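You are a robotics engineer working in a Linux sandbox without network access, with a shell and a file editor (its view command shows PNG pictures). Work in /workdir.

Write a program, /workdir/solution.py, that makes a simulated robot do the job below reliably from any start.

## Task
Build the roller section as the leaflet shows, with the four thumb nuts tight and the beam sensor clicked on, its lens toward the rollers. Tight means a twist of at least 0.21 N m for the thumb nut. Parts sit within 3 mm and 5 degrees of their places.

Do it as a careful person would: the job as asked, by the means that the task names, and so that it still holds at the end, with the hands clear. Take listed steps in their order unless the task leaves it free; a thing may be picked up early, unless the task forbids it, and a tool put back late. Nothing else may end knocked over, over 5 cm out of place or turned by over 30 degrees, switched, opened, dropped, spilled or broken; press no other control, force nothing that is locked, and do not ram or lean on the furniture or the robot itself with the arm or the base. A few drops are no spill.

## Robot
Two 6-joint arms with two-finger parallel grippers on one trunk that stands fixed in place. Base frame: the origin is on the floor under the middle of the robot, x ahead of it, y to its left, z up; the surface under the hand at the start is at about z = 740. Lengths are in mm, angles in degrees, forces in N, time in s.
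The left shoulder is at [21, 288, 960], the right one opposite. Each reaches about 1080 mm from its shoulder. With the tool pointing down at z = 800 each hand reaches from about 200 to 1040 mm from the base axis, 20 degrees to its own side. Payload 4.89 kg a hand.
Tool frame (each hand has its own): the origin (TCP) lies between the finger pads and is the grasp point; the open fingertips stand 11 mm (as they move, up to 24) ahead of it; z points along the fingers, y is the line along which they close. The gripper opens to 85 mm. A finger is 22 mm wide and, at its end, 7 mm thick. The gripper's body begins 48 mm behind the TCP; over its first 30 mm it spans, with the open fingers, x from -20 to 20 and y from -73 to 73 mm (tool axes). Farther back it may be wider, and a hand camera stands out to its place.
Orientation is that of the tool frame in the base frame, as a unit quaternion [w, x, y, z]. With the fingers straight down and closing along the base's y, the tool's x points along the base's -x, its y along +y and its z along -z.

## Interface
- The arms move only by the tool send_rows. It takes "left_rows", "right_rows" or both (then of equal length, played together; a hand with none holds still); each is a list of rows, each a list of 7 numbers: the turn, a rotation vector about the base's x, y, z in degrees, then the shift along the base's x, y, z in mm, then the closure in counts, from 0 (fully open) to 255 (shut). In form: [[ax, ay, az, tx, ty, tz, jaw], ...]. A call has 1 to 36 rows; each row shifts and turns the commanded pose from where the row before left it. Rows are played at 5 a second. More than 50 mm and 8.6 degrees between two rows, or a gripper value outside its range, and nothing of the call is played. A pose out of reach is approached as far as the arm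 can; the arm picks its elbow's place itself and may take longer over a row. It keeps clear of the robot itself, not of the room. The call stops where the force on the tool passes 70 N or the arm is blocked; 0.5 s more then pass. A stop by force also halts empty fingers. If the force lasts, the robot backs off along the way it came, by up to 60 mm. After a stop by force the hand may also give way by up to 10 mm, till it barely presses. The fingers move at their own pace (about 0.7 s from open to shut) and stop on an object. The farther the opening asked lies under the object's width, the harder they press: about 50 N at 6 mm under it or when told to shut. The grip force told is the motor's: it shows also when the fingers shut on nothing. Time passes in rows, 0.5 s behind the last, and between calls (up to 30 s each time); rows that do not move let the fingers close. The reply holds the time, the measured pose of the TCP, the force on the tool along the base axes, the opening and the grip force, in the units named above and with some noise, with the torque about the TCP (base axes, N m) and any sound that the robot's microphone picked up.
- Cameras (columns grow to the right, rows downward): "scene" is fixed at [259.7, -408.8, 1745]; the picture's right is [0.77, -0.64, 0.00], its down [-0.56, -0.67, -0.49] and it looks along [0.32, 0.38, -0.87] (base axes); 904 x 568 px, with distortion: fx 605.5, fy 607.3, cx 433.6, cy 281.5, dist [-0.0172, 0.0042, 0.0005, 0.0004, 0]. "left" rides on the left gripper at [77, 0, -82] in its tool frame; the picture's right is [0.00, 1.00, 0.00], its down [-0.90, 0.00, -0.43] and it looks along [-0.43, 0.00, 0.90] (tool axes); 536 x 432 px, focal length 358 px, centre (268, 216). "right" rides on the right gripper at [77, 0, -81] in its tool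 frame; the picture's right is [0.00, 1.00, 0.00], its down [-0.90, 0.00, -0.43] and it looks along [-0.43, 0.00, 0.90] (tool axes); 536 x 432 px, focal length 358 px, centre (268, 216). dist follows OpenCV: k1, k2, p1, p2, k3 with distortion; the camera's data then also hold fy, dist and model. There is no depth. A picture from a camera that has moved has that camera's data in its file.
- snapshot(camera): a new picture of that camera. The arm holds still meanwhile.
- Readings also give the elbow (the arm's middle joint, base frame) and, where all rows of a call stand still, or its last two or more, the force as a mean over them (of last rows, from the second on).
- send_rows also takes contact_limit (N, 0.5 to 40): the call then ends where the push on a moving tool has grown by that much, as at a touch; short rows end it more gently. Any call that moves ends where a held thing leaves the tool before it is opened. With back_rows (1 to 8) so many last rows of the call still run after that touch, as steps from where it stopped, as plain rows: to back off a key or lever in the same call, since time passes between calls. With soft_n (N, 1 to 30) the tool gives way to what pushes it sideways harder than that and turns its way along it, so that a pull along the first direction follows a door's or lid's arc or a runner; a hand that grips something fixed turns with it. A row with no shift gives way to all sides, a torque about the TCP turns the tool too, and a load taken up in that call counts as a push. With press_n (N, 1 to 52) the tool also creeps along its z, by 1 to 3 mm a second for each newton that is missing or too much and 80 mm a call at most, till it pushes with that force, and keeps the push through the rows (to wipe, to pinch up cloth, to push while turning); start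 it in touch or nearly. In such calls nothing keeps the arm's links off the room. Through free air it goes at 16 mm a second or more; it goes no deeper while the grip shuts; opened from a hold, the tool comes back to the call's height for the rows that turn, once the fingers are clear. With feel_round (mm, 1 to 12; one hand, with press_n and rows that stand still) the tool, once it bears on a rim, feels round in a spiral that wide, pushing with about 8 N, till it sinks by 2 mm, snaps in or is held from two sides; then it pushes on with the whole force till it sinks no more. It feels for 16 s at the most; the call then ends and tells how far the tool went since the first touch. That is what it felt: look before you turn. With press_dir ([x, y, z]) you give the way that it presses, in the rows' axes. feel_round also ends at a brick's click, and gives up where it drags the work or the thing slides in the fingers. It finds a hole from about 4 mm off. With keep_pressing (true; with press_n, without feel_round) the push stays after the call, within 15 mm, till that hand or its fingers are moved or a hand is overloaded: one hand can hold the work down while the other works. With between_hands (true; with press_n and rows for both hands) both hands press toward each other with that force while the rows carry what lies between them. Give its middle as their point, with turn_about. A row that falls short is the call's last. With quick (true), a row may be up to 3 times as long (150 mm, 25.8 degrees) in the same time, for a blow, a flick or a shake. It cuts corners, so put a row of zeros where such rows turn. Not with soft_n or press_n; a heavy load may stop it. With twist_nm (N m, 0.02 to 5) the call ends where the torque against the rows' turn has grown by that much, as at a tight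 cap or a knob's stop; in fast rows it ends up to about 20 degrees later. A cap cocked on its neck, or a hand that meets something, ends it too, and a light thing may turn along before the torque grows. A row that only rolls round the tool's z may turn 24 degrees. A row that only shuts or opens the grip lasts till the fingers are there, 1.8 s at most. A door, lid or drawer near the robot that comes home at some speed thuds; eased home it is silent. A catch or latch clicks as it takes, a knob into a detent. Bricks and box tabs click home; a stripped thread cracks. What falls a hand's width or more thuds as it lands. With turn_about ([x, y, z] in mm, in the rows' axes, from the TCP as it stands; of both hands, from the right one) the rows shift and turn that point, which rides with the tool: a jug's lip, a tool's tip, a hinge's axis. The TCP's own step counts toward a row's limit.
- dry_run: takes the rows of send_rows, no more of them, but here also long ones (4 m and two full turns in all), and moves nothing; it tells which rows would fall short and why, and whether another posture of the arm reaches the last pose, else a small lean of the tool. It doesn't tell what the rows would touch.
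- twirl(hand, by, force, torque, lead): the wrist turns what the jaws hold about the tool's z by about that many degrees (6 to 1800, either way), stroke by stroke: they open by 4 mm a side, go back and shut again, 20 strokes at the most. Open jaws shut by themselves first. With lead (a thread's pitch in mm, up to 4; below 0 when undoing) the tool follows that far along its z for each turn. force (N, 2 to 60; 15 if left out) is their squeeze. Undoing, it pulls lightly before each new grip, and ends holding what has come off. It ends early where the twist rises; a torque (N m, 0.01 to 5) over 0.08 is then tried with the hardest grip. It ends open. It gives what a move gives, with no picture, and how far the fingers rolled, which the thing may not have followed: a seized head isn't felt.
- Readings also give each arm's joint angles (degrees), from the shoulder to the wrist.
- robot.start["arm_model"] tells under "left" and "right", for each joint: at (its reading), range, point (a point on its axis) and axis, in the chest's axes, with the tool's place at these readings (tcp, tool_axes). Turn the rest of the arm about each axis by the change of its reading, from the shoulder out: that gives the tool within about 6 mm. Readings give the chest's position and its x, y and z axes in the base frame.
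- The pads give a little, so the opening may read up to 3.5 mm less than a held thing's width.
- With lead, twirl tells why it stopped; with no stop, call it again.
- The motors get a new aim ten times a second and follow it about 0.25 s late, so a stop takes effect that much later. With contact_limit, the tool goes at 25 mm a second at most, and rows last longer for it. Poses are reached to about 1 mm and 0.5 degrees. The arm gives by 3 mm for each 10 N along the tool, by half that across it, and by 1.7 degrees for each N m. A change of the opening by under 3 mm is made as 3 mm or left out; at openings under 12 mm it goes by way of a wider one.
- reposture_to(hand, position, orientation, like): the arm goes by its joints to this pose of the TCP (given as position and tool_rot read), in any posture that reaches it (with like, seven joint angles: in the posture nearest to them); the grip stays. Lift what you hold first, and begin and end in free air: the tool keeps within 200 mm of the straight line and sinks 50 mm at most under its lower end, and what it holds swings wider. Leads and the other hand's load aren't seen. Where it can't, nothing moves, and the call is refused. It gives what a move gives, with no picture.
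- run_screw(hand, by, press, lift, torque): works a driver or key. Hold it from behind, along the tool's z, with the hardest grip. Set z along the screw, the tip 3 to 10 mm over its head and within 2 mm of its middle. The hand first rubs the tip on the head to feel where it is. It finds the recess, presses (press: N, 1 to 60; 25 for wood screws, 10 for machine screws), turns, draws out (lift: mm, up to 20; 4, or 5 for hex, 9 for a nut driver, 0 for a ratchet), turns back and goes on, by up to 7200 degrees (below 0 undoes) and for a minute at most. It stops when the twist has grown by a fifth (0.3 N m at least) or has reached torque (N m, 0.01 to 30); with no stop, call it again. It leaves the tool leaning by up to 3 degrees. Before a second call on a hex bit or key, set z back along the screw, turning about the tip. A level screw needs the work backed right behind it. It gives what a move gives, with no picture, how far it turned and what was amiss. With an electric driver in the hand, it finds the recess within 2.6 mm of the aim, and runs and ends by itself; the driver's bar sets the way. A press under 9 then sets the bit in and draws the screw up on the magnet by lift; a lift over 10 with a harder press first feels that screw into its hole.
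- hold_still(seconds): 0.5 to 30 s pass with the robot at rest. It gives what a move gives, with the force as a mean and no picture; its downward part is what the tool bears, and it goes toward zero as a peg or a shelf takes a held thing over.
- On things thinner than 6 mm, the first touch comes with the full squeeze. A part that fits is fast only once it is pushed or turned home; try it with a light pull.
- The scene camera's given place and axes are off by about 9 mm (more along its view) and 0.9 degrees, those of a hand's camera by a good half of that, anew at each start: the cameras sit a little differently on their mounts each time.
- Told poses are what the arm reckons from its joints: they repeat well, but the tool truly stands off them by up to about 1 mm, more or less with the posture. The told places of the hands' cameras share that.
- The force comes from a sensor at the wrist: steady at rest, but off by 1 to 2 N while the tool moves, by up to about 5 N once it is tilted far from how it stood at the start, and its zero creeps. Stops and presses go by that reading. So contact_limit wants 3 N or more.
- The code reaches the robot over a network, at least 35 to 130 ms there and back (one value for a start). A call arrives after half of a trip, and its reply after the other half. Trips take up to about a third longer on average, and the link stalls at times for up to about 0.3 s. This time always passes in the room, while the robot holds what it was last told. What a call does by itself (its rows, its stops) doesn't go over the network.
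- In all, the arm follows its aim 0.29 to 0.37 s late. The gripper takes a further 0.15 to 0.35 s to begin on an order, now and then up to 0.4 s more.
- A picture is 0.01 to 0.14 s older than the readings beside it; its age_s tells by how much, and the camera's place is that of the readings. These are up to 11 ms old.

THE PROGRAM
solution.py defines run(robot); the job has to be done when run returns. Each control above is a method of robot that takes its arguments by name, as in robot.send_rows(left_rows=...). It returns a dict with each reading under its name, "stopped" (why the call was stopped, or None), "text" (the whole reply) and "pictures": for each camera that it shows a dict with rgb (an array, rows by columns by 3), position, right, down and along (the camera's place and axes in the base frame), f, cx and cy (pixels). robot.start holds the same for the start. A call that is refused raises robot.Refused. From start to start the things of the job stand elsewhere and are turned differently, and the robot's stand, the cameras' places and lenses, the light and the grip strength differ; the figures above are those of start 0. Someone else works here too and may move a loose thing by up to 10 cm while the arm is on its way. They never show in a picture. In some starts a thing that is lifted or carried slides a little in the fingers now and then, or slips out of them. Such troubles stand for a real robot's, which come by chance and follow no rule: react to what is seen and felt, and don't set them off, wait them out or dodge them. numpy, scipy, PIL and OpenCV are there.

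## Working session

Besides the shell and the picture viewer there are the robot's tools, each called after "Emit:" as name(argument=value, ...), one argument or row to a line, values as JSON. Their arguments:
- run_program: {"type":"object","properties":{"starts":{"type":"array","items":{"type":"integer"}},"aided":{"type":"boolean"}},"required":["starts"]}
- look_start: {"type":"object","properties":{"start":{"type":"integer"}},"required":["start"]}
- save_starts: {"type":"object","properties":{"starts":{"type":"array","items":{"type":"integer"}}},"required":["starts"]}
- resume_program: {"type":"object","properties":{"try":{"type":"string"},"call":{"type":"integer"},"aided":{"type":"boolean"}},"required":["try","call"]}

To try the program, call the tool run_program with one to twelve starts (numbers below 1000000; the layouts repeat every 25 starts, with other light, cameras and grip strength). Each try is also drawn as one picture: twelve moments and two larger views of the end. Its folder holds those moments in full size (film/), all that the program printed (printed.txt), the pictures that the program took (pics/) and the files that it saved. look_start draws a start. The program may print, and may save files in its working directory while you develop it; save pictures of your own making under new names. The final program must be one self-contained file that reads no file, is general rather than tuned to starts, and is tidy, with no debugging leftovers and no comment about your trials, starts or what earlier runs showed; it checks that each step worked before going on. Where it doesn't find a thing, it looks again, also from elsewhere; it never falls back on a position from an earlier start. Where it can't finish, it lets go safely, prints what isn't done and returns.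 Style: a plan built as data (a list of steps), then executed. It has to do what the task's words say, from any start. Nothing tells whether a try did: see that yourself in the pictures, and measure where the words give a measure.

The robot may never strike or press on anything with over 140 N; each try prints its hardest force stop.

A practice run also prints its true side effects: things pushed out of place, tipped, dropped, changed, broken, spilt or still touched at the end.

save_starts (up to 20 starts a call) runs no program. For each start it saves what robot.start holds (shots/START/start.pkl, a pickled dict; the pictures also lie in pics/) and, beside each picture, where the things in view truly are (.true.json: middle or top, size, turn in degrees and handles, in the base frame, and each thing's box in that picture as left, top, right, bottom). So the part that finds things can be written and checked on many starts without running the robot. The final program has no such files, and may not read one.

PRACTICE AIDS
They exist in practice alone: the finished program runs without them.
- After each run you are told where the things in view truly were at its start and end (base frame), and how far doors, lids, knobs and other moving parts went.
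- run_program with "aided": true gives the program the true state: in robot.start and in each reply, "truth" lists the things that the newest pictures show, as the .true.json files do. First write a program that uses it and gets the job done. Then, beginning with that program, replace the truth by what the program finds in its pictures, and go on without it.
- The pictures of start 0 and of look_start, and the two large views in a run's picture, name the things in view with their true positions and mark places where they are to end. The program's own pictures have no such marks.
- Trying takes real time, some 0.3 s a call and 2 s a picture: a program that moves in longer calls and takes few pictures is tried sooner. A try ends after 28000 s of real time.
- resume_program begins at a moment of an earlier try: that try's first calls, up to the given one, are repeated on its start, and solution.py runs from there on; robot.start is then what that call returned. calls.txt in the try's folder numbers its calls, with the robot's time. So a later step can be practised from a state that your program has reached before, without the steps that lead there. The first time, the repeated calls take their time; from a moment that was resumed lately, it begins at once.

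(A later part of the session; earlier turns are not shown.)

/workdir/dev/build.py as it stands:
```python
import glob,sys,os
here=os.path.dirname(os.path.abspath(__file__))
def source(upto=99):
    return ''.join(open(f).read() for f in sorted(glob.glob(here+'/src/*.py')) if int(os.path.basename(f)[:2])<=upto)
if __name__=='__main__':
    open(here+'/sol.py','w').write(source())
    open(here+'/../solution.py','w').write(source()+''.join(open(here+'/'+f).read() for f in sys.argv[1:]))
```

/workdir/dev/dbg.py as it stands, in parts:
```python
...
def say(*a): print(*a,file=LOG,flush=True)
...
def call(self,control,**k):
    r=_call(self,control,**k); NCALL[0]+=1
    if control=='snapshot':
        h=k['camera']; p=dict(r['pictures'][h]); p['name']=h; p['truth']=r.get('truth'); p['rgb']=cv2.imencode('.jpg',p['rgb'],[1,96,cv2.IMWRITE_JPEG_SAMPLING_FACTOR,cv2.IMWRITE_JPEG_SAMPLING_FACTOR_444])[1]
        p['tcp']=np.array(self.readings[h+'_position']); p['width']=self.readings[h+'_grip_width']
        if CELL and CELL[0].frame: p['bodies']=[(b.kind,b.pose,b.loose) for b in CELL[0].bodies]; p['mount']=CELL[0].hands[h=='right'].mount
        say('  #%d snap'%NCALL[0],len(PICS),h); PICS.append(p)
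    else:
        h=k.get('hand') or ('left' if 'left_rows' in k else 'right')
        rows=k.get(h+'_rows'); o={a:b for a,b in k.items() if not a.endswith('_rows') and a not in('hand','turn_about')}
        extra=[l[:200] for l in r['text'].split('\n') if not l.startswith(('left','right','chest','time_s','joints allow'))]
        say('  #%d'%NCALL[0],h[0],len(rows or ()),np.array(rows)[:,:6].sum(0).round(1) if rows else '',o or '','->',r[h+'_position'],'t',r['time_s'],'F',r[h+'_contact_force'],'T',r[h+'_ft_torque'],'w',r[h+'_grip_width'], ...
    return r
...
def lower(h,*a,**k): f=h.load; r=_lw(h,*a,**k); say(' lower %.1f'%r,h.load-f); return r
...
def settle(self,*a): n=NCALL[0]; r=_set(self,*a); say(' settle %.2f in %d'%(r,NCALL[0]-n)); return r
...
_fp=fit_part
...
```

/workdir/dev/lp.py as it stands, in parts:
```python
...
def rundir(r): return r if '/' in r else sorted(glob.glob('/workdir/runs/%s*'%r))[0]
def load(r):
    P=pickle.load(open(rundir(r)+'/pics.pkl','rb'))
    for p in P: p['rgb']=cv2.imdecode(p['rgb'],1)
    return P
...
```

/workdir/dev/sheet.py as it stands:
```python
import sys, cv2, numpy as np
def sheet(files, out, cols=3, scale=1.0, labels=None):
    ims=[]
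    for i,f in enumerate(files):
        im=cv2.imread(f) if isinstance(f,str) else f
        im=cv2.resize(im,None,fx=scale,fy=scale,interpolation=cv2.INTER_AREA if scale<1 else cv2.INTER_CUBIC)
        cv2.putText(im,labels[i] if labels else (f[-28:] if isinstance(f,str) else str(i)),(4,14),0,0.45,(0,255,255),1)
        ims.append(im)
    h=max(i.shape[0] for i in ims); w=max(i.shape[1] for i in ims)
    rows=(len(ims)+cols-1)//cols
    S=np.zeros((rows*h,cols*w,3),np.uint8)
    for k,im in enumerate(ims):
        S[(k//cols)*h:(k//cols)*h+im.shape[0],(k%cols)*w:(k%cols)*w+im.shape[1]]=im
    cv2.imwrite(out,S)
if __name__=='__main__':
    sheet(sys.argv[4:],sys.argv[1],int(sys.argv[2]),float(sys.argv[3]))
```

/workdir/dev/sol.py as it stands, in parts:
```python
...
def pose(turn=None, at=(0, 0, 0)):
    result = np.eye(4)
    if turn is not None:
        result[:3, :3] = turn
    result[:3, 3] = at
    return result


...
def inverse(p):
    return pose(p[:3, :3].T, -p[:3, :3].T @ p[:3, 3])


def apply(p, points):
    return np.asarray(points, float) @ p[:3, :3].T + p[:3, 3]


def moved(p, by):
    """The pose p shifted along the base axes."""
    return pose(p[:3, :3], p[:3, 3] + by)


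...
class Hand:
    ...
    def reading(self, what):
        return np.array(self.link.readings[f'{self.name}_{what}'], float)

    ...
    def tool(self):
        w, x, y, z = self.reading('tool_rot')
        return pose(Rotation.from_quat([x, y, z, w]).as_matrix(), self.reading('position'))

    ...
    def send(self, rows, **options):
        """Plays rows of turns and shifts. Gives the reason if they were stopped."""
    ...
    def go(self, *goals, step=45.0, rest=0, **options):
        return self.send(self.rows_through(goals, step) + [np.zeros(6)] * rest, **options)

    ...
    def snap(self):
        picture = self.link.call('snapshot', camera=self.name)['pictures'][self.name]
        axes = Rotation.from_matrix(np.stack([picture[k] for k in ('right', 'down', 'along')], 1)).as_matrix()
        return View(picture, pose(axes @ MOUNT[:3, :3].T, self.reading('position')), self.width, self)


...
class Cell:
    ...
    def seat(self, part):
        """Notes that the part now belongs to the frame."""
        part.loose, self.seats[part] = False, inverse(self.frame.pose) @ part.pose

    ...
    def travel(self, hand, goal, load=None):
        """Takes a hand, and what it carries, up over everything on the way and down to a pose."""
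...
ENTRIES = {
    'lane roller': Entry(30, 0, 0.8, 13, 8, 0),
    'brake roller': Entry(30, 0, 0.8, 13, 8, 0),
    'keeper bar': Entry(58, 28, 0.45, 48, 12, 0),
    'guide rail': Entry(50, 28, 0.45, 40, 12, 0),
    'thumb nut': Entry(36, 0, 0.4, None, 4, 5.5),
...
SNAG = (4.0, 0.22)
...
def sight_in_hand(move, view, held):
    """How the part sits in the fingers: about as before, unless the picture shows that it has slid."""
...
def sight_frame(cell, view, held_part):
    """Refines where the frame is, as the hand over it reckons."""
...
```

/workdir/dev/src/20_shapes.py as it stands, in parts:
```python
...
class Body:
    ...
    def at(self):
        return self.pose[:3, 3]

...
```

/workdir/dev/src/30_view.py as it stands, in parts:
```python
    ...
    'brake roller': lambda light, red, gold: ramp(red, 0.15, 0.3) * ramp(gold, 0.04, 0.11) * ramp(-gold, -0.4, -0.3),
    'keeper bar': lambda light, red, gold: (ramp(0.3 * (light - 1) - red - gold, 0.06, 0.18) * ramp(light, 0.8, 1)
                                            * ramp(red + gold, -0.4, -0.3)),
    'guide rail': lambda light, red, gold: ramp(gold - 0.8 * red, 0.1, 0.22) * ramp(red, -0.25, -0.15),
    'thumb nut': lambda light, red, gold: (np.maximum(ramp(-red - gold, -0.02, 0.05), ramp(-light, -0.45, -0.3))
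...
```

```bash
cd /workdir/dev; cat > x15.py <<'E'

_bp0=_bp
def build_plan(): return [s for s in _bp0() if s.kind in('keeper bar','guide rail')][1:4:2]
def build_plan(): 
    p=[s for s in _bp0() if s.kind in('keeper bar','guide rail')]
    return [p[1],p[3]]
def wiggle(hand,r,per,n,depth):
    pts=[np.array([r*math.cos(2*math.pi*i/per),r*math.sin(2*math.pi*i/per),-depth*(i+1)/(n+1)]) for i in range(n)]+[np.array([0,0,-depth])]
    hand.send([np.r_[0,0,0,d] for d in np.diff([np.zeros(3)]+pts,axis=0)]+[np.zeros(6)]*2)
_put=put
def put(cell,move,seat=None):
    hand,part=move.hand,move.part
    if seat is None: return _put(cell,move,seat)
    entry,held=ENTRIES[part.kind],inverse(hand.tool)@part.pose
    ends = np.outer((-0.8, 0.8), part.shape.high * X) + part.shape.low * Z
    peek = math.copysign(entry.peek, move.goal[:3, 1] @ (hand.base - move.goal[:3, 3])) * move.goal[:3, 1]
    aim=lambda: cell.frame.pose@seat@move.place.twin@inverse(held)
    cell.travel(hand, moved(aim(), entry.hover * Z + peek), part)
    rng=np.random.default_rng(int(part.at[0])); sh=36 if part.kind=='keeper bar' else 28
    for t in range(16):
        view=hand.snap(); held=sight_in_hand(move,view,held); sight_frame(cell,view,part)
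        a=rng.uniform(0,6.28); off=0.8*np.array([math.cos(a),math.sin(a),0])
        above=moved(aim(),entry.hover*Z+off); hand.go(above,rest=2); hand.settle(above,apply(held,ends),.7)
        level=aim()[2,3]; free=hand.load; F0=hand.reading('contact_force')
        s=hand.lower(level+sh+2,12,rest=3); d0=hand.load-free
        err=(apply(hand.tool@held,ends)-apply(aim()@held,ends))[:,:2]@aim()[:2,:3]@held[:3,:2]
        V=t%4; res='top'
        if s<2.5 and not (abs(d0)>SNAG).any():
            wiggle(hand,*[(0,8,5,6),(1.2,8,16,6),(2.0,6,12,6),(1.6,5,20,6)][V])
            d1=hand.load-free; res='snag'
            if not (abs(d1)>SNAG).any():
                s=hand.lower(level+sh-12,12,rest=3); d2=hand.load-free
                res='OK' if s<2.5 and not (abs(d2)>SNAG).any() else 'late %.1f %s'%(s,d2)
            res+=' %s'%d1
        say('TRIAL',part.kind[:4],V,'err',err.ravel().round(1),'|e| %.1f'%np.linalg.norm(err,axis=1).max(),res)
        hand.go(moved(hand.tool,(above[2,3]+8-hand.tool[2,3])*Z),step=12,rest=2); hand.go(moved(above,peek),rest=2)
        part.pose=hand.tool@held
    _put(cell,move,seat)
def fit_part(cell,step,rest): return _fp(cell,step,rest)
E
python3 build.py dbg.py x15.py
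```

```text
(no output)
```

Emit:
run_program(
  starts=[0,1,4,10],
  aided=true,
)

```text
start 0: the program ran to its end; ended at 713 s after 392 calls; force stops 0; side effects: none; picture: runs/026_start0/film.png
truly, at the start (base frame, mm): roller frame middle [794.0, 9.0, 787.0], turned -87.0 degrees; lane roller middle [789.0, 322.0, 764.0], turned -95.0 degrees; lane roller middle [845.0, 317.0, 764.0], turned -95.0 degrees; lane roller middle [945.0, 363.0, 755.0], turned 53.0 degrees; lane roller middle [557.0, 217.0, 752.0], turned 92.0 degrees; lane roller middle [772.0, -299.0, 764.0], turned -89.0 degrees; brake roller middle [892.0, -289.0, 757.0], turned 3.0 degrees; lane roller middle [745.0, -436.0, 752.0], turned 5.0 degrees; lane roller middle [716.0, -300.0, 764.0], turned -89.0 degrees; keeper bar middle [648.0, 180.0, 744.0], turned -84.0 degrees; guide rail middle [510.0, 299.0, 754.0], turned -90.0 degrees; keeper bar middle [629.0, -179.0, 744.0], turned 96.0 degrees; guide rail middle [574.0, -138.0, 754.0], turned -92.0 degrees; end stop middle [967.0, -123.0, 768.0], turned -11.0 degrees; thumb nut middle [570.0, 439.0, 748.0], turned -86.0 degrees; thumb nut middle [531.0, -243.0, 748.0], turned 178.0 degrees
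truly, at the end (base frame, mm): roller frame middle [741.0, -2.0, 787.0], turned -88.0 degrees; lane roller middle [789.0, 322.0, 764.0], turned -95.0 degrees; lane roller middle [845.0, 317.0, 764.0], turned -95.0 degrees; lane roller middle [945.0, 363.0, 755.0], turned 53.0 degrees; lane roller middle [557.0, 217.0, 752.0], turned 92.0 degrees; lane roller middle [772.0, -299.0, 764.0], turned -89.0 degrees; brake roller middle [892.0, -289.0, 757.0], turned 3.0 degrees; lane roller middle [745.0, -436.0, 752.0], turned 5.0 degrees; lane roller middle [716.0, -300.0, 764.0], turned -89.0 degrees; keeper bar middle [657.0, -5.0, 790.0], turned -88.0 degrees; guide rail middle [510.0, 299.0, 754.0], turned -90.0 degrees; keeper bar middle [656.0, -6.0, 798.0], turned 92.0 degrees; guide rail middle [574.0, -138.0, 754.0], turned -92.0 degrees; end stop middle [967.0, -123.0, 768.0], turned -11.0 degrees; thumb nut middle [570.0, 439.0, 748.0], turned -86.0 degrees; thumb nut middle [756.0, 513.0, 748.0], turned 22.0 degrees
near keeper bar: the frame is not where it was
near keeper bar: the frame is not where it was
near keeper bar: no loose keeper bar is to be seen
near keeper bar: no loose keeper bar is to be seen
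near keeper bar: no loose keeper bar is to be seen
Not done: near keeper bar, near guide rail

start 1: the program ran to its end; ended at 1276 s after 699 calls; force stops 0; side effects: none; picture: runs/026_start1/film.png
truly, at the start (base frame, mm): roller frame middle [712.0, -35.0, 787.0], turned -87.0 degrees; lane roller middle [709.0, 311.0, 764.0], turned -93.0 degrees; lane roller middle [765.0, 307.0, 764.0], turned -93.0 degrees; lane roller middle [895.0, 340.0, 752.0], turned 101.0 degrees; lane roller middle [653.0, 314.0, 764.0], turned -93.0 degrees; lane roller middle [697.0, -345.0, 764.0], turned -90.0 degrees; brake roller middle [753.0, -345.0, 764.0], turned -90.0 degrees; lane roller middle [910.0, -332.0, 752.0], turned -55.0 degrees; lane roller middle [632.0, -501.0, 752.0], turned -27.0 degrees; keeper bar middle [572.0, 184.0, 744.0], turned -89.0 degrees; guide rail middle [527.0, 135.0, 754.0], turned -92.0 degrees; keeper bar middle [570.0, -159.0, 744.0], turned -92.0 degrees; guide rail middle [486.0, -136.0, 754.0], turned -91.0 degrees; end stop middle [929.0, -58.0, 768.0], turned -178.0 degrees; thumb nut middle [563.0, 414.0, 748.0], turned 84.0 degrees; thumb nut middle [496.0, 350.0, 748.0], turned -125.0 degrees
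truly, at the end (base frame, mm): roller frame middle [706.0, -42.0, 787.0], turned -86.0 degrees; lane roller middle [709.0, 311.0, 764.0], turned -93.0 degrees; lane roller middle [765.0, 307.0, 764.0], turned -93.0 degrees; lane roller middle [895.0, 340.0, 752.0], turned 101.0 degrees; lane roller middle [653.0, 314.0, 764.0], turned -93.0 degrees; lane roller middle [697.0, -345.0, 764.0], turned -90.0 degrees; brake roller middle [753.0, -345.0, 764.0], turned -90.0 degrees; lane roller middle [910.0, -332.0, 752.0], turned -55.0 degrees; lane roller middle [632.0, -501.0, 752.0], turned -27.0 degrees; keeper bar middle [715.0, 185.0, 744.0], turned 0.0 degrees; guide rail middle [527.0, 135.0, 754.0], turned -92.0 degrees; keeper bar middle [606.0, -49.0, 789.0], turned -93.0 degrees; guide rail middle [486.0, -136.0, 754.0], turned -91.0 degrees; thumb nut middle [563.0, 414.0, 748.0], turned 84.0 degrees; thumb nut middle [496.0, 350.0, 748.0], turned -125.0 degrees; thumb nut middle [569.0, -394.0, 748.0], turned 4.0 degrees
near keeper bar: the keeper bar is not between the fingers
near keeper bar: the keeper bar is not where it was
near keeper bar: the keeper bar does not go into its place
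near keeper bar: the keeper bar is not between the fingers
near keeper bar: the frame is not where it was
Not done: near keeper bar, near guide rail

start 4: the program ran to its end; ended at 595 s after 319 calls; force stops 0; side effects: none; picture: runs/026_start4/film.png
truly, at the start (base frame, mm): roller frame middle [749.0, -91.0, 787.0], turned -97.0 degrees; lane roller middle [690.0, 227.0, 764.0], turned -88.0 degrees; lane roller middle [594.0, 367.0, 752.0], turned -178.0 degrees; lane roller middle [898.0, 243.0, 752.0], turned -55.0 degrees; lane roller middle [634.0, 226.0, 764.0], turned -88.0 degrees; lane roller middle [693.0, -420.0, 764.0], turned -89.0 degrees; brake roller middle [749.0, -419.0, 764.0], turned -89.0 degrees; lane roller middle [875.0, -414.0, 755.0], turned 168.0 degrees; lane roller middle [548.0, -282.0, 760.0], turned 94.0 degrees; keeper bar middle [561.0, 80.0, 744.0], turned -88.0 degrees; guide rail middle [483.0, 117.0, 754.0], turned -89.0 degrees; keeper bar middle [556.0, -297.0, 744.0], turned -84.0 degrees; guide rail middle [478.0, -260.0, 754.0], turned 97.0 degrees; end stop middle [934.0, -261.0, 768.0], turned 165.0 degrees; thumb nut middle [633.0, 418.0, 748.0], turned 89.0 degrees; thumb nut middle [535.0, 284.0, 748.0], turned -82.0 degrees
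truly, at the end (base frame, mm): roller frame middle [749.0, -91.0, 787.0], turned -97.0 degrees; lane roller middle [898.0, 243.0, 752.0], turned -55.0 degrees; lane roller middle [693.0, -420.0, 764.0], turned -89.0 degrees; brake roller middle [749.0, -419.0, 764.0], turned -89.0 degrees; lane roller middle [875.0, -414.0, 755.0], turned 168.0 degrees; lane roller middle [548.0, -282.0, 760.0], turned 94.0 degrees; keeper bar middle [665.0, -81.0, 790.0], turned -97.0 degrees; keeper bar middle [556.0, -297.0, 744.0], turned -84.0 degrees; guide rail middle [665.0, -81.0, 808.0], turned -97.0 degrees; end stop middle [934.0, -261.0, 768.0], turned 165.0 degrees; thumb nut middle [633.0, 418.0, 748.0], turned 89.0 degrees; thumb nut middle [607.0, -640.0, 748.0], turned -165.0 degrees; thumb nut middle [682.0, -556.0, 748.0], turned 155.0 degrees; beam sensor middle [938.0, -2.0, 751.0], turned 0.0 degrees; roller holder middle [721.0, -419.0, 754.0], turned -89.0 degrees
The roller section is built.

start 10: the program ran to its end; ended at 979 s after 517 calls; force stops 0; side effects: rs roller4 on the floor; rs guide1 on the floor; picture: runs/026_start10/film.png
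truly, at the start (base frame, mm): roller frame middle [725.0, -25.0, 787.0], turned -90.0 degrees; lane roller middle [693.0, 296.0, 764.0], turned -88.0 degrees; lane roller middle [749.0, 298.0, 764.0], turned -88.0 degrees; lane roller middle [867.0, 328.0, 755.0], turned -177.0 degrees; lane roller middle [637.0, 294.0, 764.0], turned -88.0 degrees; lane roller middle [620.0, -199.0, 752.0], turned -90.0 degrees; brake roller middle [759.0, -333.0, 764.0], turned -91.0 degrees; lane roller middle [889.0, -315.0, 755.0], turned -30.0 degrees; lane roller middle [647.0, -332.0, 764.0], turned -91.0 degrees; keeper bar middle [576.0, 152.0, 744.0], turned -93.0 degrees; guide rail middle [498.0, 163.0, 754.0], turned -97.0 degrees; keeper bar middle [591.0, -228.0, 744.0], turned -86.0 degrees; guide rail middle [511.0, -183.0, 754.0], turned -78.0 degrees; end stop middle [876.0, -98.0, 768.0], turned 2.0 degrees; thumb nut middle [804.0, 456.0, 748.0], turned 57.0 degrees; thumb nut middle [570.0, 400.0, 748.0], turned -9.0 degrees
truly, at the end (base frame, mm): roller frame middle [679.0, -88.0, 787.0], turned -90.0 degrees; lane roller middle [693.0, 296.0, 764.0], turned -88.0 degrees; lane roller middle [749.0, 298.0, 764.0], turned -88.0 degrees; lane roller middle [867.0, 328.0, 755.0], turned -177.0 degrees; lane roller middle [637.0, 294.0, 764.0], turned -88.0 degrees; brake roller middle [757.0, -367.0, 764.0], turned -95.0 degrees; lane roller middle [894.0, -337.0, 755.0], turned -17.0 degrees; lane roller middle [646.0, -356.0, 764.0], turned -95.0 degrees; keeper bar middle [482.0, -49.0, 755.0], turned -149.0 degrees; guide rail middle [496.0, 172.0, 754.0], turned -99.0 degrees; keeper bar middle [595.0, -89.0, 798.0], turned -90.0 degrees; guide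 rail middle [372.0, -147.0, 8.0], turned 118.0 degrees; end stop middle [876.0, -98.0, 768.0], turned 2.0 degrees; thumb nut middle [804.0, 456.0, 748.0], turned 57.0 degrees; thumb nut middle [570.0, 400.0, 748.0], turned -9.0 degrees; thumb nut middle [507.0, -456.0, 748.0], turned 2.0 degrees
near keeper bar: the keeper bar is not between the fingers
near keeper bar: the keeper bar is not between the fingers
near keeper bar: the right hand was stopped on its way: stopped in row 5 (right hand): the held thing left the tool; the commanded pose is now the measured one
near keeper bar: no loose keeper bar is to be seen
near keeper bar: no loose keeper bar is to be seen
Not done: near keeper bar, near guide rail
```

```bash
cd /workdir; for v in 0 1 2 3; do cat runs/026_*/log.txt | grep "^TRIAL.... $v\|^TRIAL .... $v" | sed 's/TRIAL//; s/  */ /g; s/err \[[^]]*\]//' | sort -k4,4 | awk '{printf "%s;", $0} END{print "\n"}' | sed 's/ [0-3] |e|//g'; done; grep -h 'END\|^!' runs/026_*/log.txt
```

```text
 keep 0  |e| 0.2 OK [0.1 0.02]; keep 0  |e| 0.2 OK [1. 0.01]; keep 0  |e| 0.2 snag [5.8 0.47]; keep 0  |e| 0.4 late 0.6 [ 3.6 -0.54] [ 1.2 -0.15]; keep 0  |e| 0.6 OK [0.6 0.04]; guid 0  |e| 0.7 OK [0.7 0. ]; keep 0  |e| 0.7 OK [ 0.8 -0.03]; keep 0  |e| 0.7 snag [4.1 0.17]; guid 0  |e| 0.8 OK [0.7 0.08]; keep 0  |e| 0.8 OK [ 0.3 -0.08]; keep 0  |e| 0.8 OK [-1. 0.04]; keep 0  |e| 0.8 OK [0.6 0.07]; keep 0  |e| 0.8 snag [ 1.7 -0.25]; keep 0  |e| 0.8 snag [ 8.3 -0.04]; keep 0  |e| 0.8 snag [10.5 -0.14]; keep 0  |e| 0.8 snag [4.2 0.16]; keep 0  |e| 0.8 snag [5.4 0.26]; guid 0  |e| 0.9 snag [ 1.4 -0.29]; keep 0  |e| 0.9 OK [0.1 0.01]; keep 0  |e| 0.9 OK [0.7 0. ]; keep 0  |e| 0.9 snag [ 8.1 -0.05]; keep 0  |e| 0.9 top; keep 0  |e| 0.9 top; keep 0  |e| 0.9 top; guid 0  |e| 1.0 snag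 [7.2 0.42]; keep 0  |e| 1.0 late 6.1 [ 2.4 -0.05] [2.1 0.1]; keep 0  |e| 1.0 snag [11.2 -0.18]; keep 0  |e| 1.1 OK [0.6 0.03]; keep 0  |e| 1.1 late 5.9 [13.1 0.08] [3.3 0.2]; keep 0  |e| 1.1 top; keep 0  |e| 1.2 snag [9.7 0.22]; keep 0  |e| 1.6 OK [ 0.8 -0.08]; keep 0  |e| 3.2 top;

 keep 1  |e| 0.2 OK [ 0.5 -0.04]; guid 1  |e| 0.4 top; keep 1  |e| 0.4 OK [0.4 0.04]; guid 1  |e| 0.5 late 2.1 [ 6.3 -0.56] [ 0.6 -0.14]; guid 1  |e| 0.5 snag [ 0.5 -0.27]; keep 1  |e| 0.5 OK [-0.6 -0.04]; guid 1  |e| 0.6 OK [1.1 0.01]; keep 1  |e| 0.7 OK [-0.4 0.06]; keep 1  |e| 0.7 OK [-0.7 -0.06]; keep 1  |e| 0.7 OK [0.6 0.03]; keep 1  |e| 0.7 OK [0.7 0.02]; keep 1  |e| 0.7 OK [1.1 0.11]; keep 1  |e| 0.8 OK [-0.3 -0.08]; keep 1  |e| 0.8 late 0.9 [ 3.7 -0.55] [ 0.5 -0.07]; keep 1  |e| 0.9 OK [ 0.2 -0. ]; keep 1  |e| 1.0 OK [0.1 0.02]; keep 1  |e| 1.0 OK [0.1 0.04]; keep 1  |e| 1.0 snag [10.4 -0.1]; keep 1  |e| 1.1 OK [ 0.3 -0.02]; keep 1  |e| 1.1 OK [ 0.8 -0.01]; keep 1  |e| 1.1 OK [0.7 0.03]; keep 1  |e| 1.1 OK [1. 0.07]; keep 1  |e| 1.1 snag [ 0.6 -0.33]; keep 1  |e| 1.2 OK [ 0.3 -0.07]; keep 1  |e| 1.3 snag [ 9.3 -0.06]; keep 1  |e| 1.5 OK [0.5 0.01]; keep 1  |e| 1.6 OK [0.2 0.03]; keep 1  |e| 1.8 top; keep 1  |e| 2.1 OK [0.5 0.04]; keep 1  |e| 2.1 top; keep 1  |e| 2.8 top;

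 guid 2  |e| 0.4 late 3.4 [ 6.9 -0.4] [-0.2 0.1]; keep 2  |e| 0.4 top; keep 2  |e| 0.6 OK [ 0.3 -0.04]; keep 2  |e| 0.6 OK [ 0.3 -0.11]; keep 2  |e| 0.6 OK [-0.6 -0.1]; keep 2  |e| 0.6 OK [0.2 0.01]; keep 2  |e| 0.7 OK [-0.5 0. ]; keep 2  |e| 0.7 OK [0. 0.06]; keep 2  |e| 0.7 OK [0.3 0.08]; guid 2  |e| 0.8 OK [0.1 0.02]; guid 2  |e| 0.8 late 0.3 [1.5 0.28] [0.2 0.1]; keep 2  |e| 0.8 OK [0.1 0.02]; keep 2  |e| 0.8 top; keep 2  |e| 0.9 OK [-0.1 -0.01]; keep 2  |e| 0.9 OK [-0.3 0.03]; keep 2  |e| 0.9 OK [-0.4 -0.01]; keep 2  |e| 0.9 OK [0. 0.05]; keep 2  |e| 1.0 OK [ 0. -0.17]; keep 2  |e| 1.0 OK [-0.1 -0.04]; keep 2  |e| 1.0 OK [-0.2 -0.07]; keep 2  |e| 1.1 OK [-0.1 0.09]; keep 2  |e| 1.1 OK [0. 0.05]; guid 2  |e| 1.2 OK [ 0.5 -0.02]; keep 2  |e| 1.2 OK [-0.1 0.04]; keep 2  |e| 1.2 OK [0.5 0.02]; keep 2  |e| 1.2 OK [0.8 0.02]; keep 2  |e| 1.4 OK [0.8 0.07]; keep 2  |e| 1.4 top; keep 2  |e| 1.4 top; keep 2  |e| 1.5 OK [-0.9 -0.03]; keep 2  |e| 1.6 OK [0.9 0.01];

 keep 3  |e| 0.3 OK [0. 0.01]; keep 3  |e| 0.3 OK [0.5 0.07]; keep 3  |e| 0.5 OK [-0.6 -0.06]; guid 3  |e| 0.6 OK [0.1 0.1]; keep 3  |e| 0.6 OK [ 0.4 -0.08]; guid 3  |e| 0.8 OK [-0.3 0.15]; guid 3  |e| 0.8 top; keep 3  |e| 0.8 OK [ 0. -0.22]; keep 3  |e| 0.8 OK [ 0.9 -0.06]; keep 3  |e| 0.8 OK [-0.3 -0.01]; keep 3  |e| 0.8 OK [0.1 0.02]; keep 3  |e| 0.9 OK [ 0.3 -0.07]; keep 3  |e| 0.9 OK [ 0.7 -0.02]; keep 3  |e| 0.9 snag [ 1. -0.25]; keep 3  |e| 1.0 OK [-0.1 0. ]; keep 3  |e| 1.0 OK [-0.4 -0.06]; keep 3  |e| 1.0 OK [0. 0.05]; keep 3  |e| 1.0 OK [0.7 0.01]; keep 3  |e| 1.0 OK [0.7 0.03]; keep 3  |e| 1.1 OK [ 0.7 -0.03]; keep 3  |e| 1.1 top; keep 3  |e| 1.2 OK [ 0.2 -0.01]; keep 3  |e| 1.2 OK [0.3 0.07]; keep 3  |e| 1.3 OK [ 0.3 -0.02]; keep 3  |e| 1.3 OK [0.4 0.03]; guid 3  |e| 1.5 OK [0.7 0.13]; keep 3  |e| 1.5 top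; keep 3  |e| 1.7 OK [-0.8 -0.07]; keep 3  |e| 1.7 top; keep 3  |e| 1.8 top; keep 3  |e| 2.0 top;

! sight_frame the frame is not where it was
! carry the frame is not where it was
! sight_frame the frame is not where it was
! carry the frame is not where it was
END real 813 cpu 109 Thu Dec 31 02:12:17 2026 MB 263
! carry the keeper bar is not between the fingers
! sight the keeper bar is not where it was
! carry the keeper bar is not where it was
! carry the keeper bar does not go into its place
! carry the keeper bar is not between the fingers
! sight_frame the frame is not where it was
! carry the frame is not where it was
END real 1461 cpu 97 Thu Dec 31 02:12:17 2026 MB 276
! carry the keeper bar is not between the fingers
! carry the keeper bar is not between the fingers
! sight_frame the frame is not where it was
! carry the right hand was stopped on its way: stopped in row 5 (right hand): the held thing left the tool; the commanded pose is now the measured one
END real 1229 cpu 182 Thu Dec 31 02:12:16 2026 MB 261
END real 723 cpu 27 Thu Dec 31 02:12:15 2026 MB 247
```

```bash
cd /workdir/runs; for s in 0 10; do echo == $s; grep -v '^  #' 026_start$s/log.txt | awk '/^!/{n++} n<1' | grep 'TRIAL\|inhand\|frame\|MISS' | sed 's/  */ /g; s/ frame \(\[[^ ]* [^ ]* [^ ]*\).*/F\1/; s/inhand/\nIH/; s/TRIAL keep//; s/err \[[^]]*\]//' | tr -d '\n' | sed 's/IH/\nIH/g' | cut -c1-130; echo; done;  awk '/^!/{n++} n<1' 026_start0/log.txt | grep '^  #' | tail -9 | cut -c1-170
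```

```text
== 0
FOUND #36 16 short []F[793.94 9.71 740. 
IH [ 0.21 -0.01 -0.81 0. -0.01 -0.14] 1.59F[-0.04 0.41 -0.01 0  |e| 1.1 late 5.9 [13.1 0.08] [3.3 0.2] 
IH [ 1.21 0. -1.24 -0. -0.84 -0.2 ] 0.28

== 10
FOUND #36 16 short []F[725.29 -24.78 740.

  #44 l 12 [  -0.1   -0.2   -3.6   37.4 -176.    79. ]  -> [678.8, 61.8, 872.2] t 98.6 F [-0.2, 0.7, -0.8] T [-0.04, -0.02, 0.01] w 15.8
  #45 snap 17 left
  #46 l 3 [ 0.1 -0.1 -0.1 27.5  1.8 -0. ]  -> [705.9, 64.1, 871.8] t 100.1 F [-0.5, 0.0, -1.1] T [0.04, -0.06, 0.02] w 15.8
  #47 l 8 [  0.    0.    0.    0.    0.  -19.6] {'contact_limit': 12} -> [706.1, 63.8, 852.8] t 102.5 F [-0.4, 0.0, -0.5] T [0.07, -0.08, 0.02] w 15.8
  #48 l 8 [ 0.  0.  0.  0.  0. -6.]  -> [706.4, 63.6, 847.5] t 105.0 F [-0.2, -1.1, 2.2] T [0.24, -0.09, -0.01] w 15.8
  #49 l 6 [ 0.   0.   0.   0.   0.  -9.3] {'contact_limit': 12} -> [706.6, 63.2, 844.1] t 106.9 F [-3.4, -0.8, 12.0] T [0.12, -0.07, 0.06] w 15.8
  #50 l 6 [ 0.   0.   0.   0.   0.  36.1]  -> [706.2, 63.8, 861.7] t 109.0 F [5.4, -3.1, -22.8] T [-0.14, -0.2, 0.09] w 15.8
  #51 l 3 [  0.1  -0.2  -0.2 -27.9  -1.6  10.5]  -> [677.9, 62.4, 884.2] t 110.0 F [-0.6, 0.5, -0.1] T [-0.09, -0.07, 0.0] w 0.0 stopped in row 3 (left hand): the held th
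  #52 snap 18 left
```

```bash
cd /workdir/runs; cat > ../dev/tr.py <<'E'
import re,glob,sys,numpy as np
np.set_printoptions(precision=1, suppress=True, linewidth=200)
def g(l,k): return np.array(eval(re.search(k+r' (\[[^\]]*\])',l).group(1)))
def a(l): return np.array(re.search(r'\[([^\]]*)\]',l).group(1).split(),float)
for f in sorted(glob.glob('/workdir/runs/%s/log.txt'%sys.argv[1])):
    L=open(f).read().split('\n'); print('==',f)
    for i,l in enumerate(L):
        if l.startswith(('MOVE','!')): print(l[:110])
        if l.startswith('TRIAL'):
            up=L[i+1]; pre=[x for x in L[:i] if x.startswith(' inhand')][-1]
            nx=[x for x in L[i:i+8] if x.startswith((' inhand',' frame'))]
            d=(a(nx[0])-a(pre)) if nx else np.zeros(6); fr=a(nx[1])[[0,1,5]] if len(nx)>1 else None
            res=re.sub(r'err \[[^]]*\] ','',l)[11:]
            if abs(d[4])>1 or abs(g(up,'F')[2])>3 or fr is None or np.abs(fr).max()>1 or 'top' in res or 'late' in res:
                print('  ',re.sub(' +',' ',res),'| tilt was %.1f d %.1f'%(a(pre)[4],d[4]),nx and nx[0].split()[-1],'upF %.0f'%g(up,'F')[2],'fr',fr)
E
python3 ../dev/tr.py '026_start[14]*' | cut -c1-125
```

```text
== /workdir/runs/026_start1/log.txt
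MOVE #36 t68 keeper bar [ 570. -159.  744.] -> [627. -39. 790.] seat right 53/12 roll0 cost4 pk0.4 o32 pl0.8 o
   0 |e| 0.8 snag [4.2 0.16] | tilt was -0.4 d 2.0 1.63 upF -1 fr [-0.1 -0.1 -0. ]
   3 |e| 0.9 snag [ 1. -0.25] | tilt was 2.3 d 2.6 0.48 upF -4 fr [ 0.8 -0.5 -0. ]
   0 |e| 3.2 top | tilt was 4.8 d -0.2 0.37 upF -18 fr [ 0.5 -0.2  0. ]
   1 |e| 0.7 OK [1.1 0.11] | tilt was 4.6 d 1.9 0.42 upF 0 fr [ 0.5 -0.2  0.1]
   3 |e| 1.2 OK [0.3 0.07] | tilt was 7.3 d 0.0 [] upF -0 fr None
! carry the keeper bar is not between the fingers
MOVE #224 t410 keeper bar [581. -36. 744.] -> [625. -43. 790.] seat right 53/0 roll0 cost4 pk0.2 o32 pl1.5 o27
! sight the keeper bar is not where it was
! carry the keeper bar is not where it was
MOVE #288 t523 keeper bar [577. -34. 744.] -> [625. -43. 790.] seat right 53/0 roll0 cost4 pk0.3 o32 pl1.5 o27
   0 |e| 0.8 OK [-1. 0.04] | tilt was 4.4 d 3.7 1.37 upF -0 fr [0.2 0.  0. ]
   0 |e| 0.4 late 0.6 [ 3.6 -0.54] [ 1.2 -0.15] | tilt was 5.0 d -1.2 1.77 upF -0 fr [ 0.2  0.1 -0.1]
   1 |e| 0.8 late 0.9 [ 3.7 -0.55] [ 0.5 -0.07] | tilt was 3.8 d -0.9 1.78 upF -0 fr [-0.2 -0.   0. ]
   0 |e| 0.2 OK [1. 0.01] | tilt was 2.5 d 2.0 1.54 upF -0 fr [-0.1 -0.2  0. ]
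! carry the keeper bar does not go into its place
MOVE #495 t886 keeper bar [ 659. -611.  744.] -> [623. -43. 790.] seat right 53/12 roll0 cost5 pk0.2 o32 pl0.8
   0 |e| 0.8 OK [0.6 0.07] | tilt was 2.0 d 1.1 1.44 upF -1 fr [-0.3 -0.   0. ]
   2 |e| 0.7 OK [0. 0.06] | tilt was 3.2 d 1.9 1.48 upF -1 fr [-0.1 -0.3 -0. ]
   3 |e| 0.8 OK [ 0. -0.22] | tilt was 5.1 d 0.0 [] upF -18 fr None
! carry the keeper bar is not between the fingers
MOVE #682 t1230 keeper bar [572. 184. 744.] -> [623. -45. 790.] seat left 53/12 roll-0 cost5 pk1.4 o32 pl1.1 o
! sight_frame the frame is not where it was
! carry the frame is not where it was
== /workdir/runs/026_start10/log.txt
MOVE #36 t67 keeper bar [575. 152. 744.] -> [641. -25. 790.] seat left 53/12 roll-0 cost4 pk0.4 o32 pl1.0 o27
! carry the keeper bar is not between the fingers
MOVE #66 t133 keeper bar [577. 153. 744.] -> [641. -25. 790.] seat left 53/12 roll-0 cost4 pk0.4 o32 pl1.0 o27
   0 |e| 0.8 snag [5.4 0.26] | tilt was -0.4 d 3.2 1.01 upF -1 fr [-0.2 -0.1  0. ]
   1 |e| 2.1 top | tilt was 2.8 d 9.6 0.56 upF -1 fr [ 0.2 -0.1 -0. ]
   2 |e| 1.4 top | tilt was 12.4 d 1.1 0.49 upF -0 fr [-0.2  0.  -0. ]
   3 |e| 1.7 top | tilt was 13.5 d 0.2 0.28 upF -1 fr [-0.3 -0.2 -0. ]
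   0 |e| 0.9 top | tilt was 13.7 d -0.5 0.45 upF -1 fr [ 0.2  0.  -0. ]
   1 |e| 2.8 top | tilt was 13.2 d -0.2 0.37 upF -1 fr [ 0.1 -0.1  0. ]
   2 |e| 0.4 top | tilt was 13.0 d 0.2 0.26 upF -0 fr [-0.1  0.1 -0. ]
   3 |e| 2.0 top | tilt was 13.2 d -0.4 0.38 upF 0 fr [-0.1  0.1  0. ]
   0 |e| 0.9 top | tilt was 12.8 d 0.1 0.38 upF -1 fr [ 0.2 -0.  -0. ]
   1 |e| 1.8 top | tilt was 12.9 d 0.2 0.42 upF -0 fr [ 0.2  0.1 -0. ]
   2 |e| 0.8 top | tilt was 13.1 d -0.2 0.34 upF -1 fr [-0.2  0.1  0. ]
   3 |e| 1.8 top | tilt was 12.8 d -0.1 0.42 upF -0 fr [ 0.4 -0.2  0. ]
   3 |e| 1.7 OK [-0.8 -0.07] | tilt was 13.9 d 0.0 [] upF 0 fr None
! carry the keeper bar is not between the fingers
MOVE #244 t430 keeper bar [ 592. -228.  744.] -> [641. -25. 789.] seat right 81/0 roll0 cost5 pk0.4 o32 pl1.5 
   3 |e| 1.1 top | tilt was 0.8 d 0.4 1.83 upF -2 fr [-0.2 -0.2 -0. ]
! sight_frame the frame is not where it was
! carry the right hand was stopped on its way: stopped in row 5 (right hand): the held thing left the tool; th
== /workdir/runs/026_start4/log.txt
MOVE #36 t68 keeper bar [561.  81. 744.] -> [664. -81. 790.] seat right 53/12 roll0 cost4 pk0.8 o32 pl0.8 o27
   1 |e| 1.1 OK [0.7 0.03] | tilt was -0.1 d 1.2 1.75 upF -2 fr [-0. -0. -0.]
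   1 |e| 1.0 snag [10.4 -0.1] | tilt was 1.0 d 1.3 1.75 upF -2 fr [-0.2 -0.2  0. ]
MOVE #168 t327 guide rail [ 478. -260.  754.] -> [664. -81. 808.] seat right 53/0 roll0 cost3 pk0.4 o32 pl0.3 
   1 |e| 0.5 late 2.1 [ 6.3 -0.56] [ 0.6 -0.14] | tilt was 0.2 d -1.2 1.80 upF -1 fr [-0.1 -0.1  0. ]
   3 |e| 0.8 top | tilt was -1.3 d -0.3 1.81 upF -2 fr [0.1 0.  0. ]
   1 |e| 0.4 top | tilt was -1.8 d -0.6 1.81 upF -2 fr [ 0.2 -0.1  0. ]
   2 |e| 0.4 late 3.4 [ 6.9 -0.4] [-0.2 0.1] | tilt was -2.4 d -0.6 1.81 upF -1 fr [-0.2  0.2  0. ]
   2 |e| 0.8 late 0.3 [1.5 0.28] [0.2 0.1] | tilt was -3.2 d 0.0 1.81 upF -1 fr [-0.1 -0.   0. ]
```

```bash
cd /workdir/dev; cat > t2.py <<'E'
from lp import *
import re
for r in ('026_start4','026_start1','026_start10'):
    P=load(r); L=open(rundir(r)+'/log.txt').read().split('\n'); out=[]
    for i,l in enumerate(L):
        if l.startswith('MOVE'): out.append('\n'+l.split()[3]+':'); kind=' '.join(l.split()[3:5])
        if l.startswith(' inhand'):
            k=int(re.search(r'snap (\d+)',L[i-1]).group(1)); e=np.array(re.search(r'\[([^\]]*)\]',l).group(1).split(),float)
            t=[t for t in P[k]['truth'] if t['name']==kind and t['centre'][2]>820]
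            if t: t=t[0]; out.append('%d:%.1f/%s/t%d,z%d'%(k,e[4],l.split()[-1],t['tilt'],t['centre'][2]-800))
    print(r,*out)
E
python3 t2.py
```

```text
026_start4 
keeper: 17:-0.3/1.78/t0,z48 18:-0.4/1.76/t1,z48 19:-0.2/1.76/t1,z47 20:-0.2/1.74/t1,z47 21:-0.1/1.74/t0,z48 22:-0.1/1.74/t0,z47 23:-0.2/1.76/t0,z48 24:-0.2/1.75/t0,z48 25:-0.2/1.73/t1,z48 26:-0.1/1.74/t0,z48 27:1.0/1.75/t2,z46 28:1.0/1.74/t0,z49 29:1.0/1.73/t0,z48 30:1.0/1.75/t0,z47 31:2.3/1.75/t2,z46 32:2.6/1.74/t1,z47 33:2.6/1.71/t0,z48 
guide: 36:0.1/1.80/t0,z58 37:0.2/1.81/t0,z59 38:-1.0/1.80/t2,z61 39:-1.3/1.81/t1,z60 40:-1.6/1.81/t1,z60 41:-1.8/1.80/t1,z60 42:-2.4/1.81/t1,z60 43:-3.0/1.81/t1,z60 44:-3.1/1.82/t1,z59 45:-3.1/1.82/t0,z59 46:-3.2/1.81/t1,z59 47:-3.2/1.81/t0,z59 48:-3.0/1.82/t0,z59 49:-3.1/1.81/t0,z59 50:-3.2/1.82/t1,z59 51:-3.2/1.81/t0,z58 52:-3.1/1.81/t0,z59 53:-4.2/1.82/t2,z60 54:-3.0/1.81/t1,z59
026_start1 
keeper: 17:-0.8/1.65/t1,z49 18:-0.6/1.72/t1,z47 19:-0.4/1.74/t1,z47 20:-0.5/1.72/t1,z47 21:-0.4/1.72/t1,z47 22:1.6/1.63/t3,z44 23:1.9/1.61/t1,z47 24:2.0/1.48/t1,z47 25:2.3/1.64/t1,z46 26:2.1/1.63/t0,z48 27:2.1/1.64/t1,z47 28:2.3/1.67/t1,z47 29:4.8/0.48/t9,z39 
keeper: 
keeper: 91:4.4/1.39/t10,z80 92:8.1/1.37/t6,z69 93:8.2/1.53/t7,z63 94:7.5/1.66/t7,z61 95:6.7/1.72/t6,z59 96:6.4/1.66/t3,z55 97:5.7/1.77/t2,z52 98:5.2/1.78/t1,z51 99:5.0/1.78/t1,z50 100:3.8/1.77/t3,z51 101:2.9/1.78/t2,z51 102:2.7/1.77/t1,z50 103:2.5/1.76/t1,z50 104:4.5/1.54/t3,z45 105:5.1/1.78/t1,z47 106:5.4/1.77/t0,z47 107:5.5/1.76/t0,z48 108:5.6/1.74/t0,z48 109:5.8/1.78/t0,z47 110:6.1/1.77/t0,z48 111:4.1/1.75/t3,z51 112:4.3/1.58/t1,z48 
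keeper: 130:-0.2/1.65/t0,z48 131:-0.2/1.65/t0,z47 132:-0.2/1.67/t1,z47 133:0.2/1.65/t1,z47 134:0.2/1.65/t0,z48 135:0.3/1.68/t0,z47 136:0.5/1.65/t0,z48 137:0.7/1.66/t0,z48 138:0.7/1.63/t0,z48 139:1.6/1.65/t1,z46 140:1.6/1.61/t0,z48 141:1.9/1.60/t0,z48 142:2.0/1.60/t0,z48 143:3.1/1.44/t2,z47 144:3.2/1.46/t1,z47 145:5.1/1.48/t3,z45 
keeper: 175:-0.4/1.61/t0,z48
026_start10 
keeper: 
keeper: 28:-0.4/1.45/t1,z48 29:2.8/1.01/t5,z41 30:12.4/0.56/t16,z28 31:13.5/0.49/t14,z24 32:13.7/0.28/t17,z22 
keeper: 73:0.0/1.80/t0,z48 74:0.2/1.81/t0,z48 75:0.5/1.76/t0,z48 76:0.8/1.83/t0,z48 77:1.2/1.83/t0,z48 78:1.1/1.73/t1,z49 79:1.2/1.77/t0,z48 80:1.5/1.79/t0,z48 81:2.0/1.78/t0,z48 82:2.5/1.75/t0,z48 83:2.6/1.75/t1,z49 84:3.2/1.73/t0,z48 85:3.2/1.74/t1,z49 86:3.4/1.74/t1,z49 87:3.1/1.75/t1,z50 88:3.5/1.76/t0,z48 89:4.0/1.73/t0,z48 90:2.3/1.72/t2,z52 91:1.0/1.80/t2,z52 92:2.9/1.36/t6,z39
```

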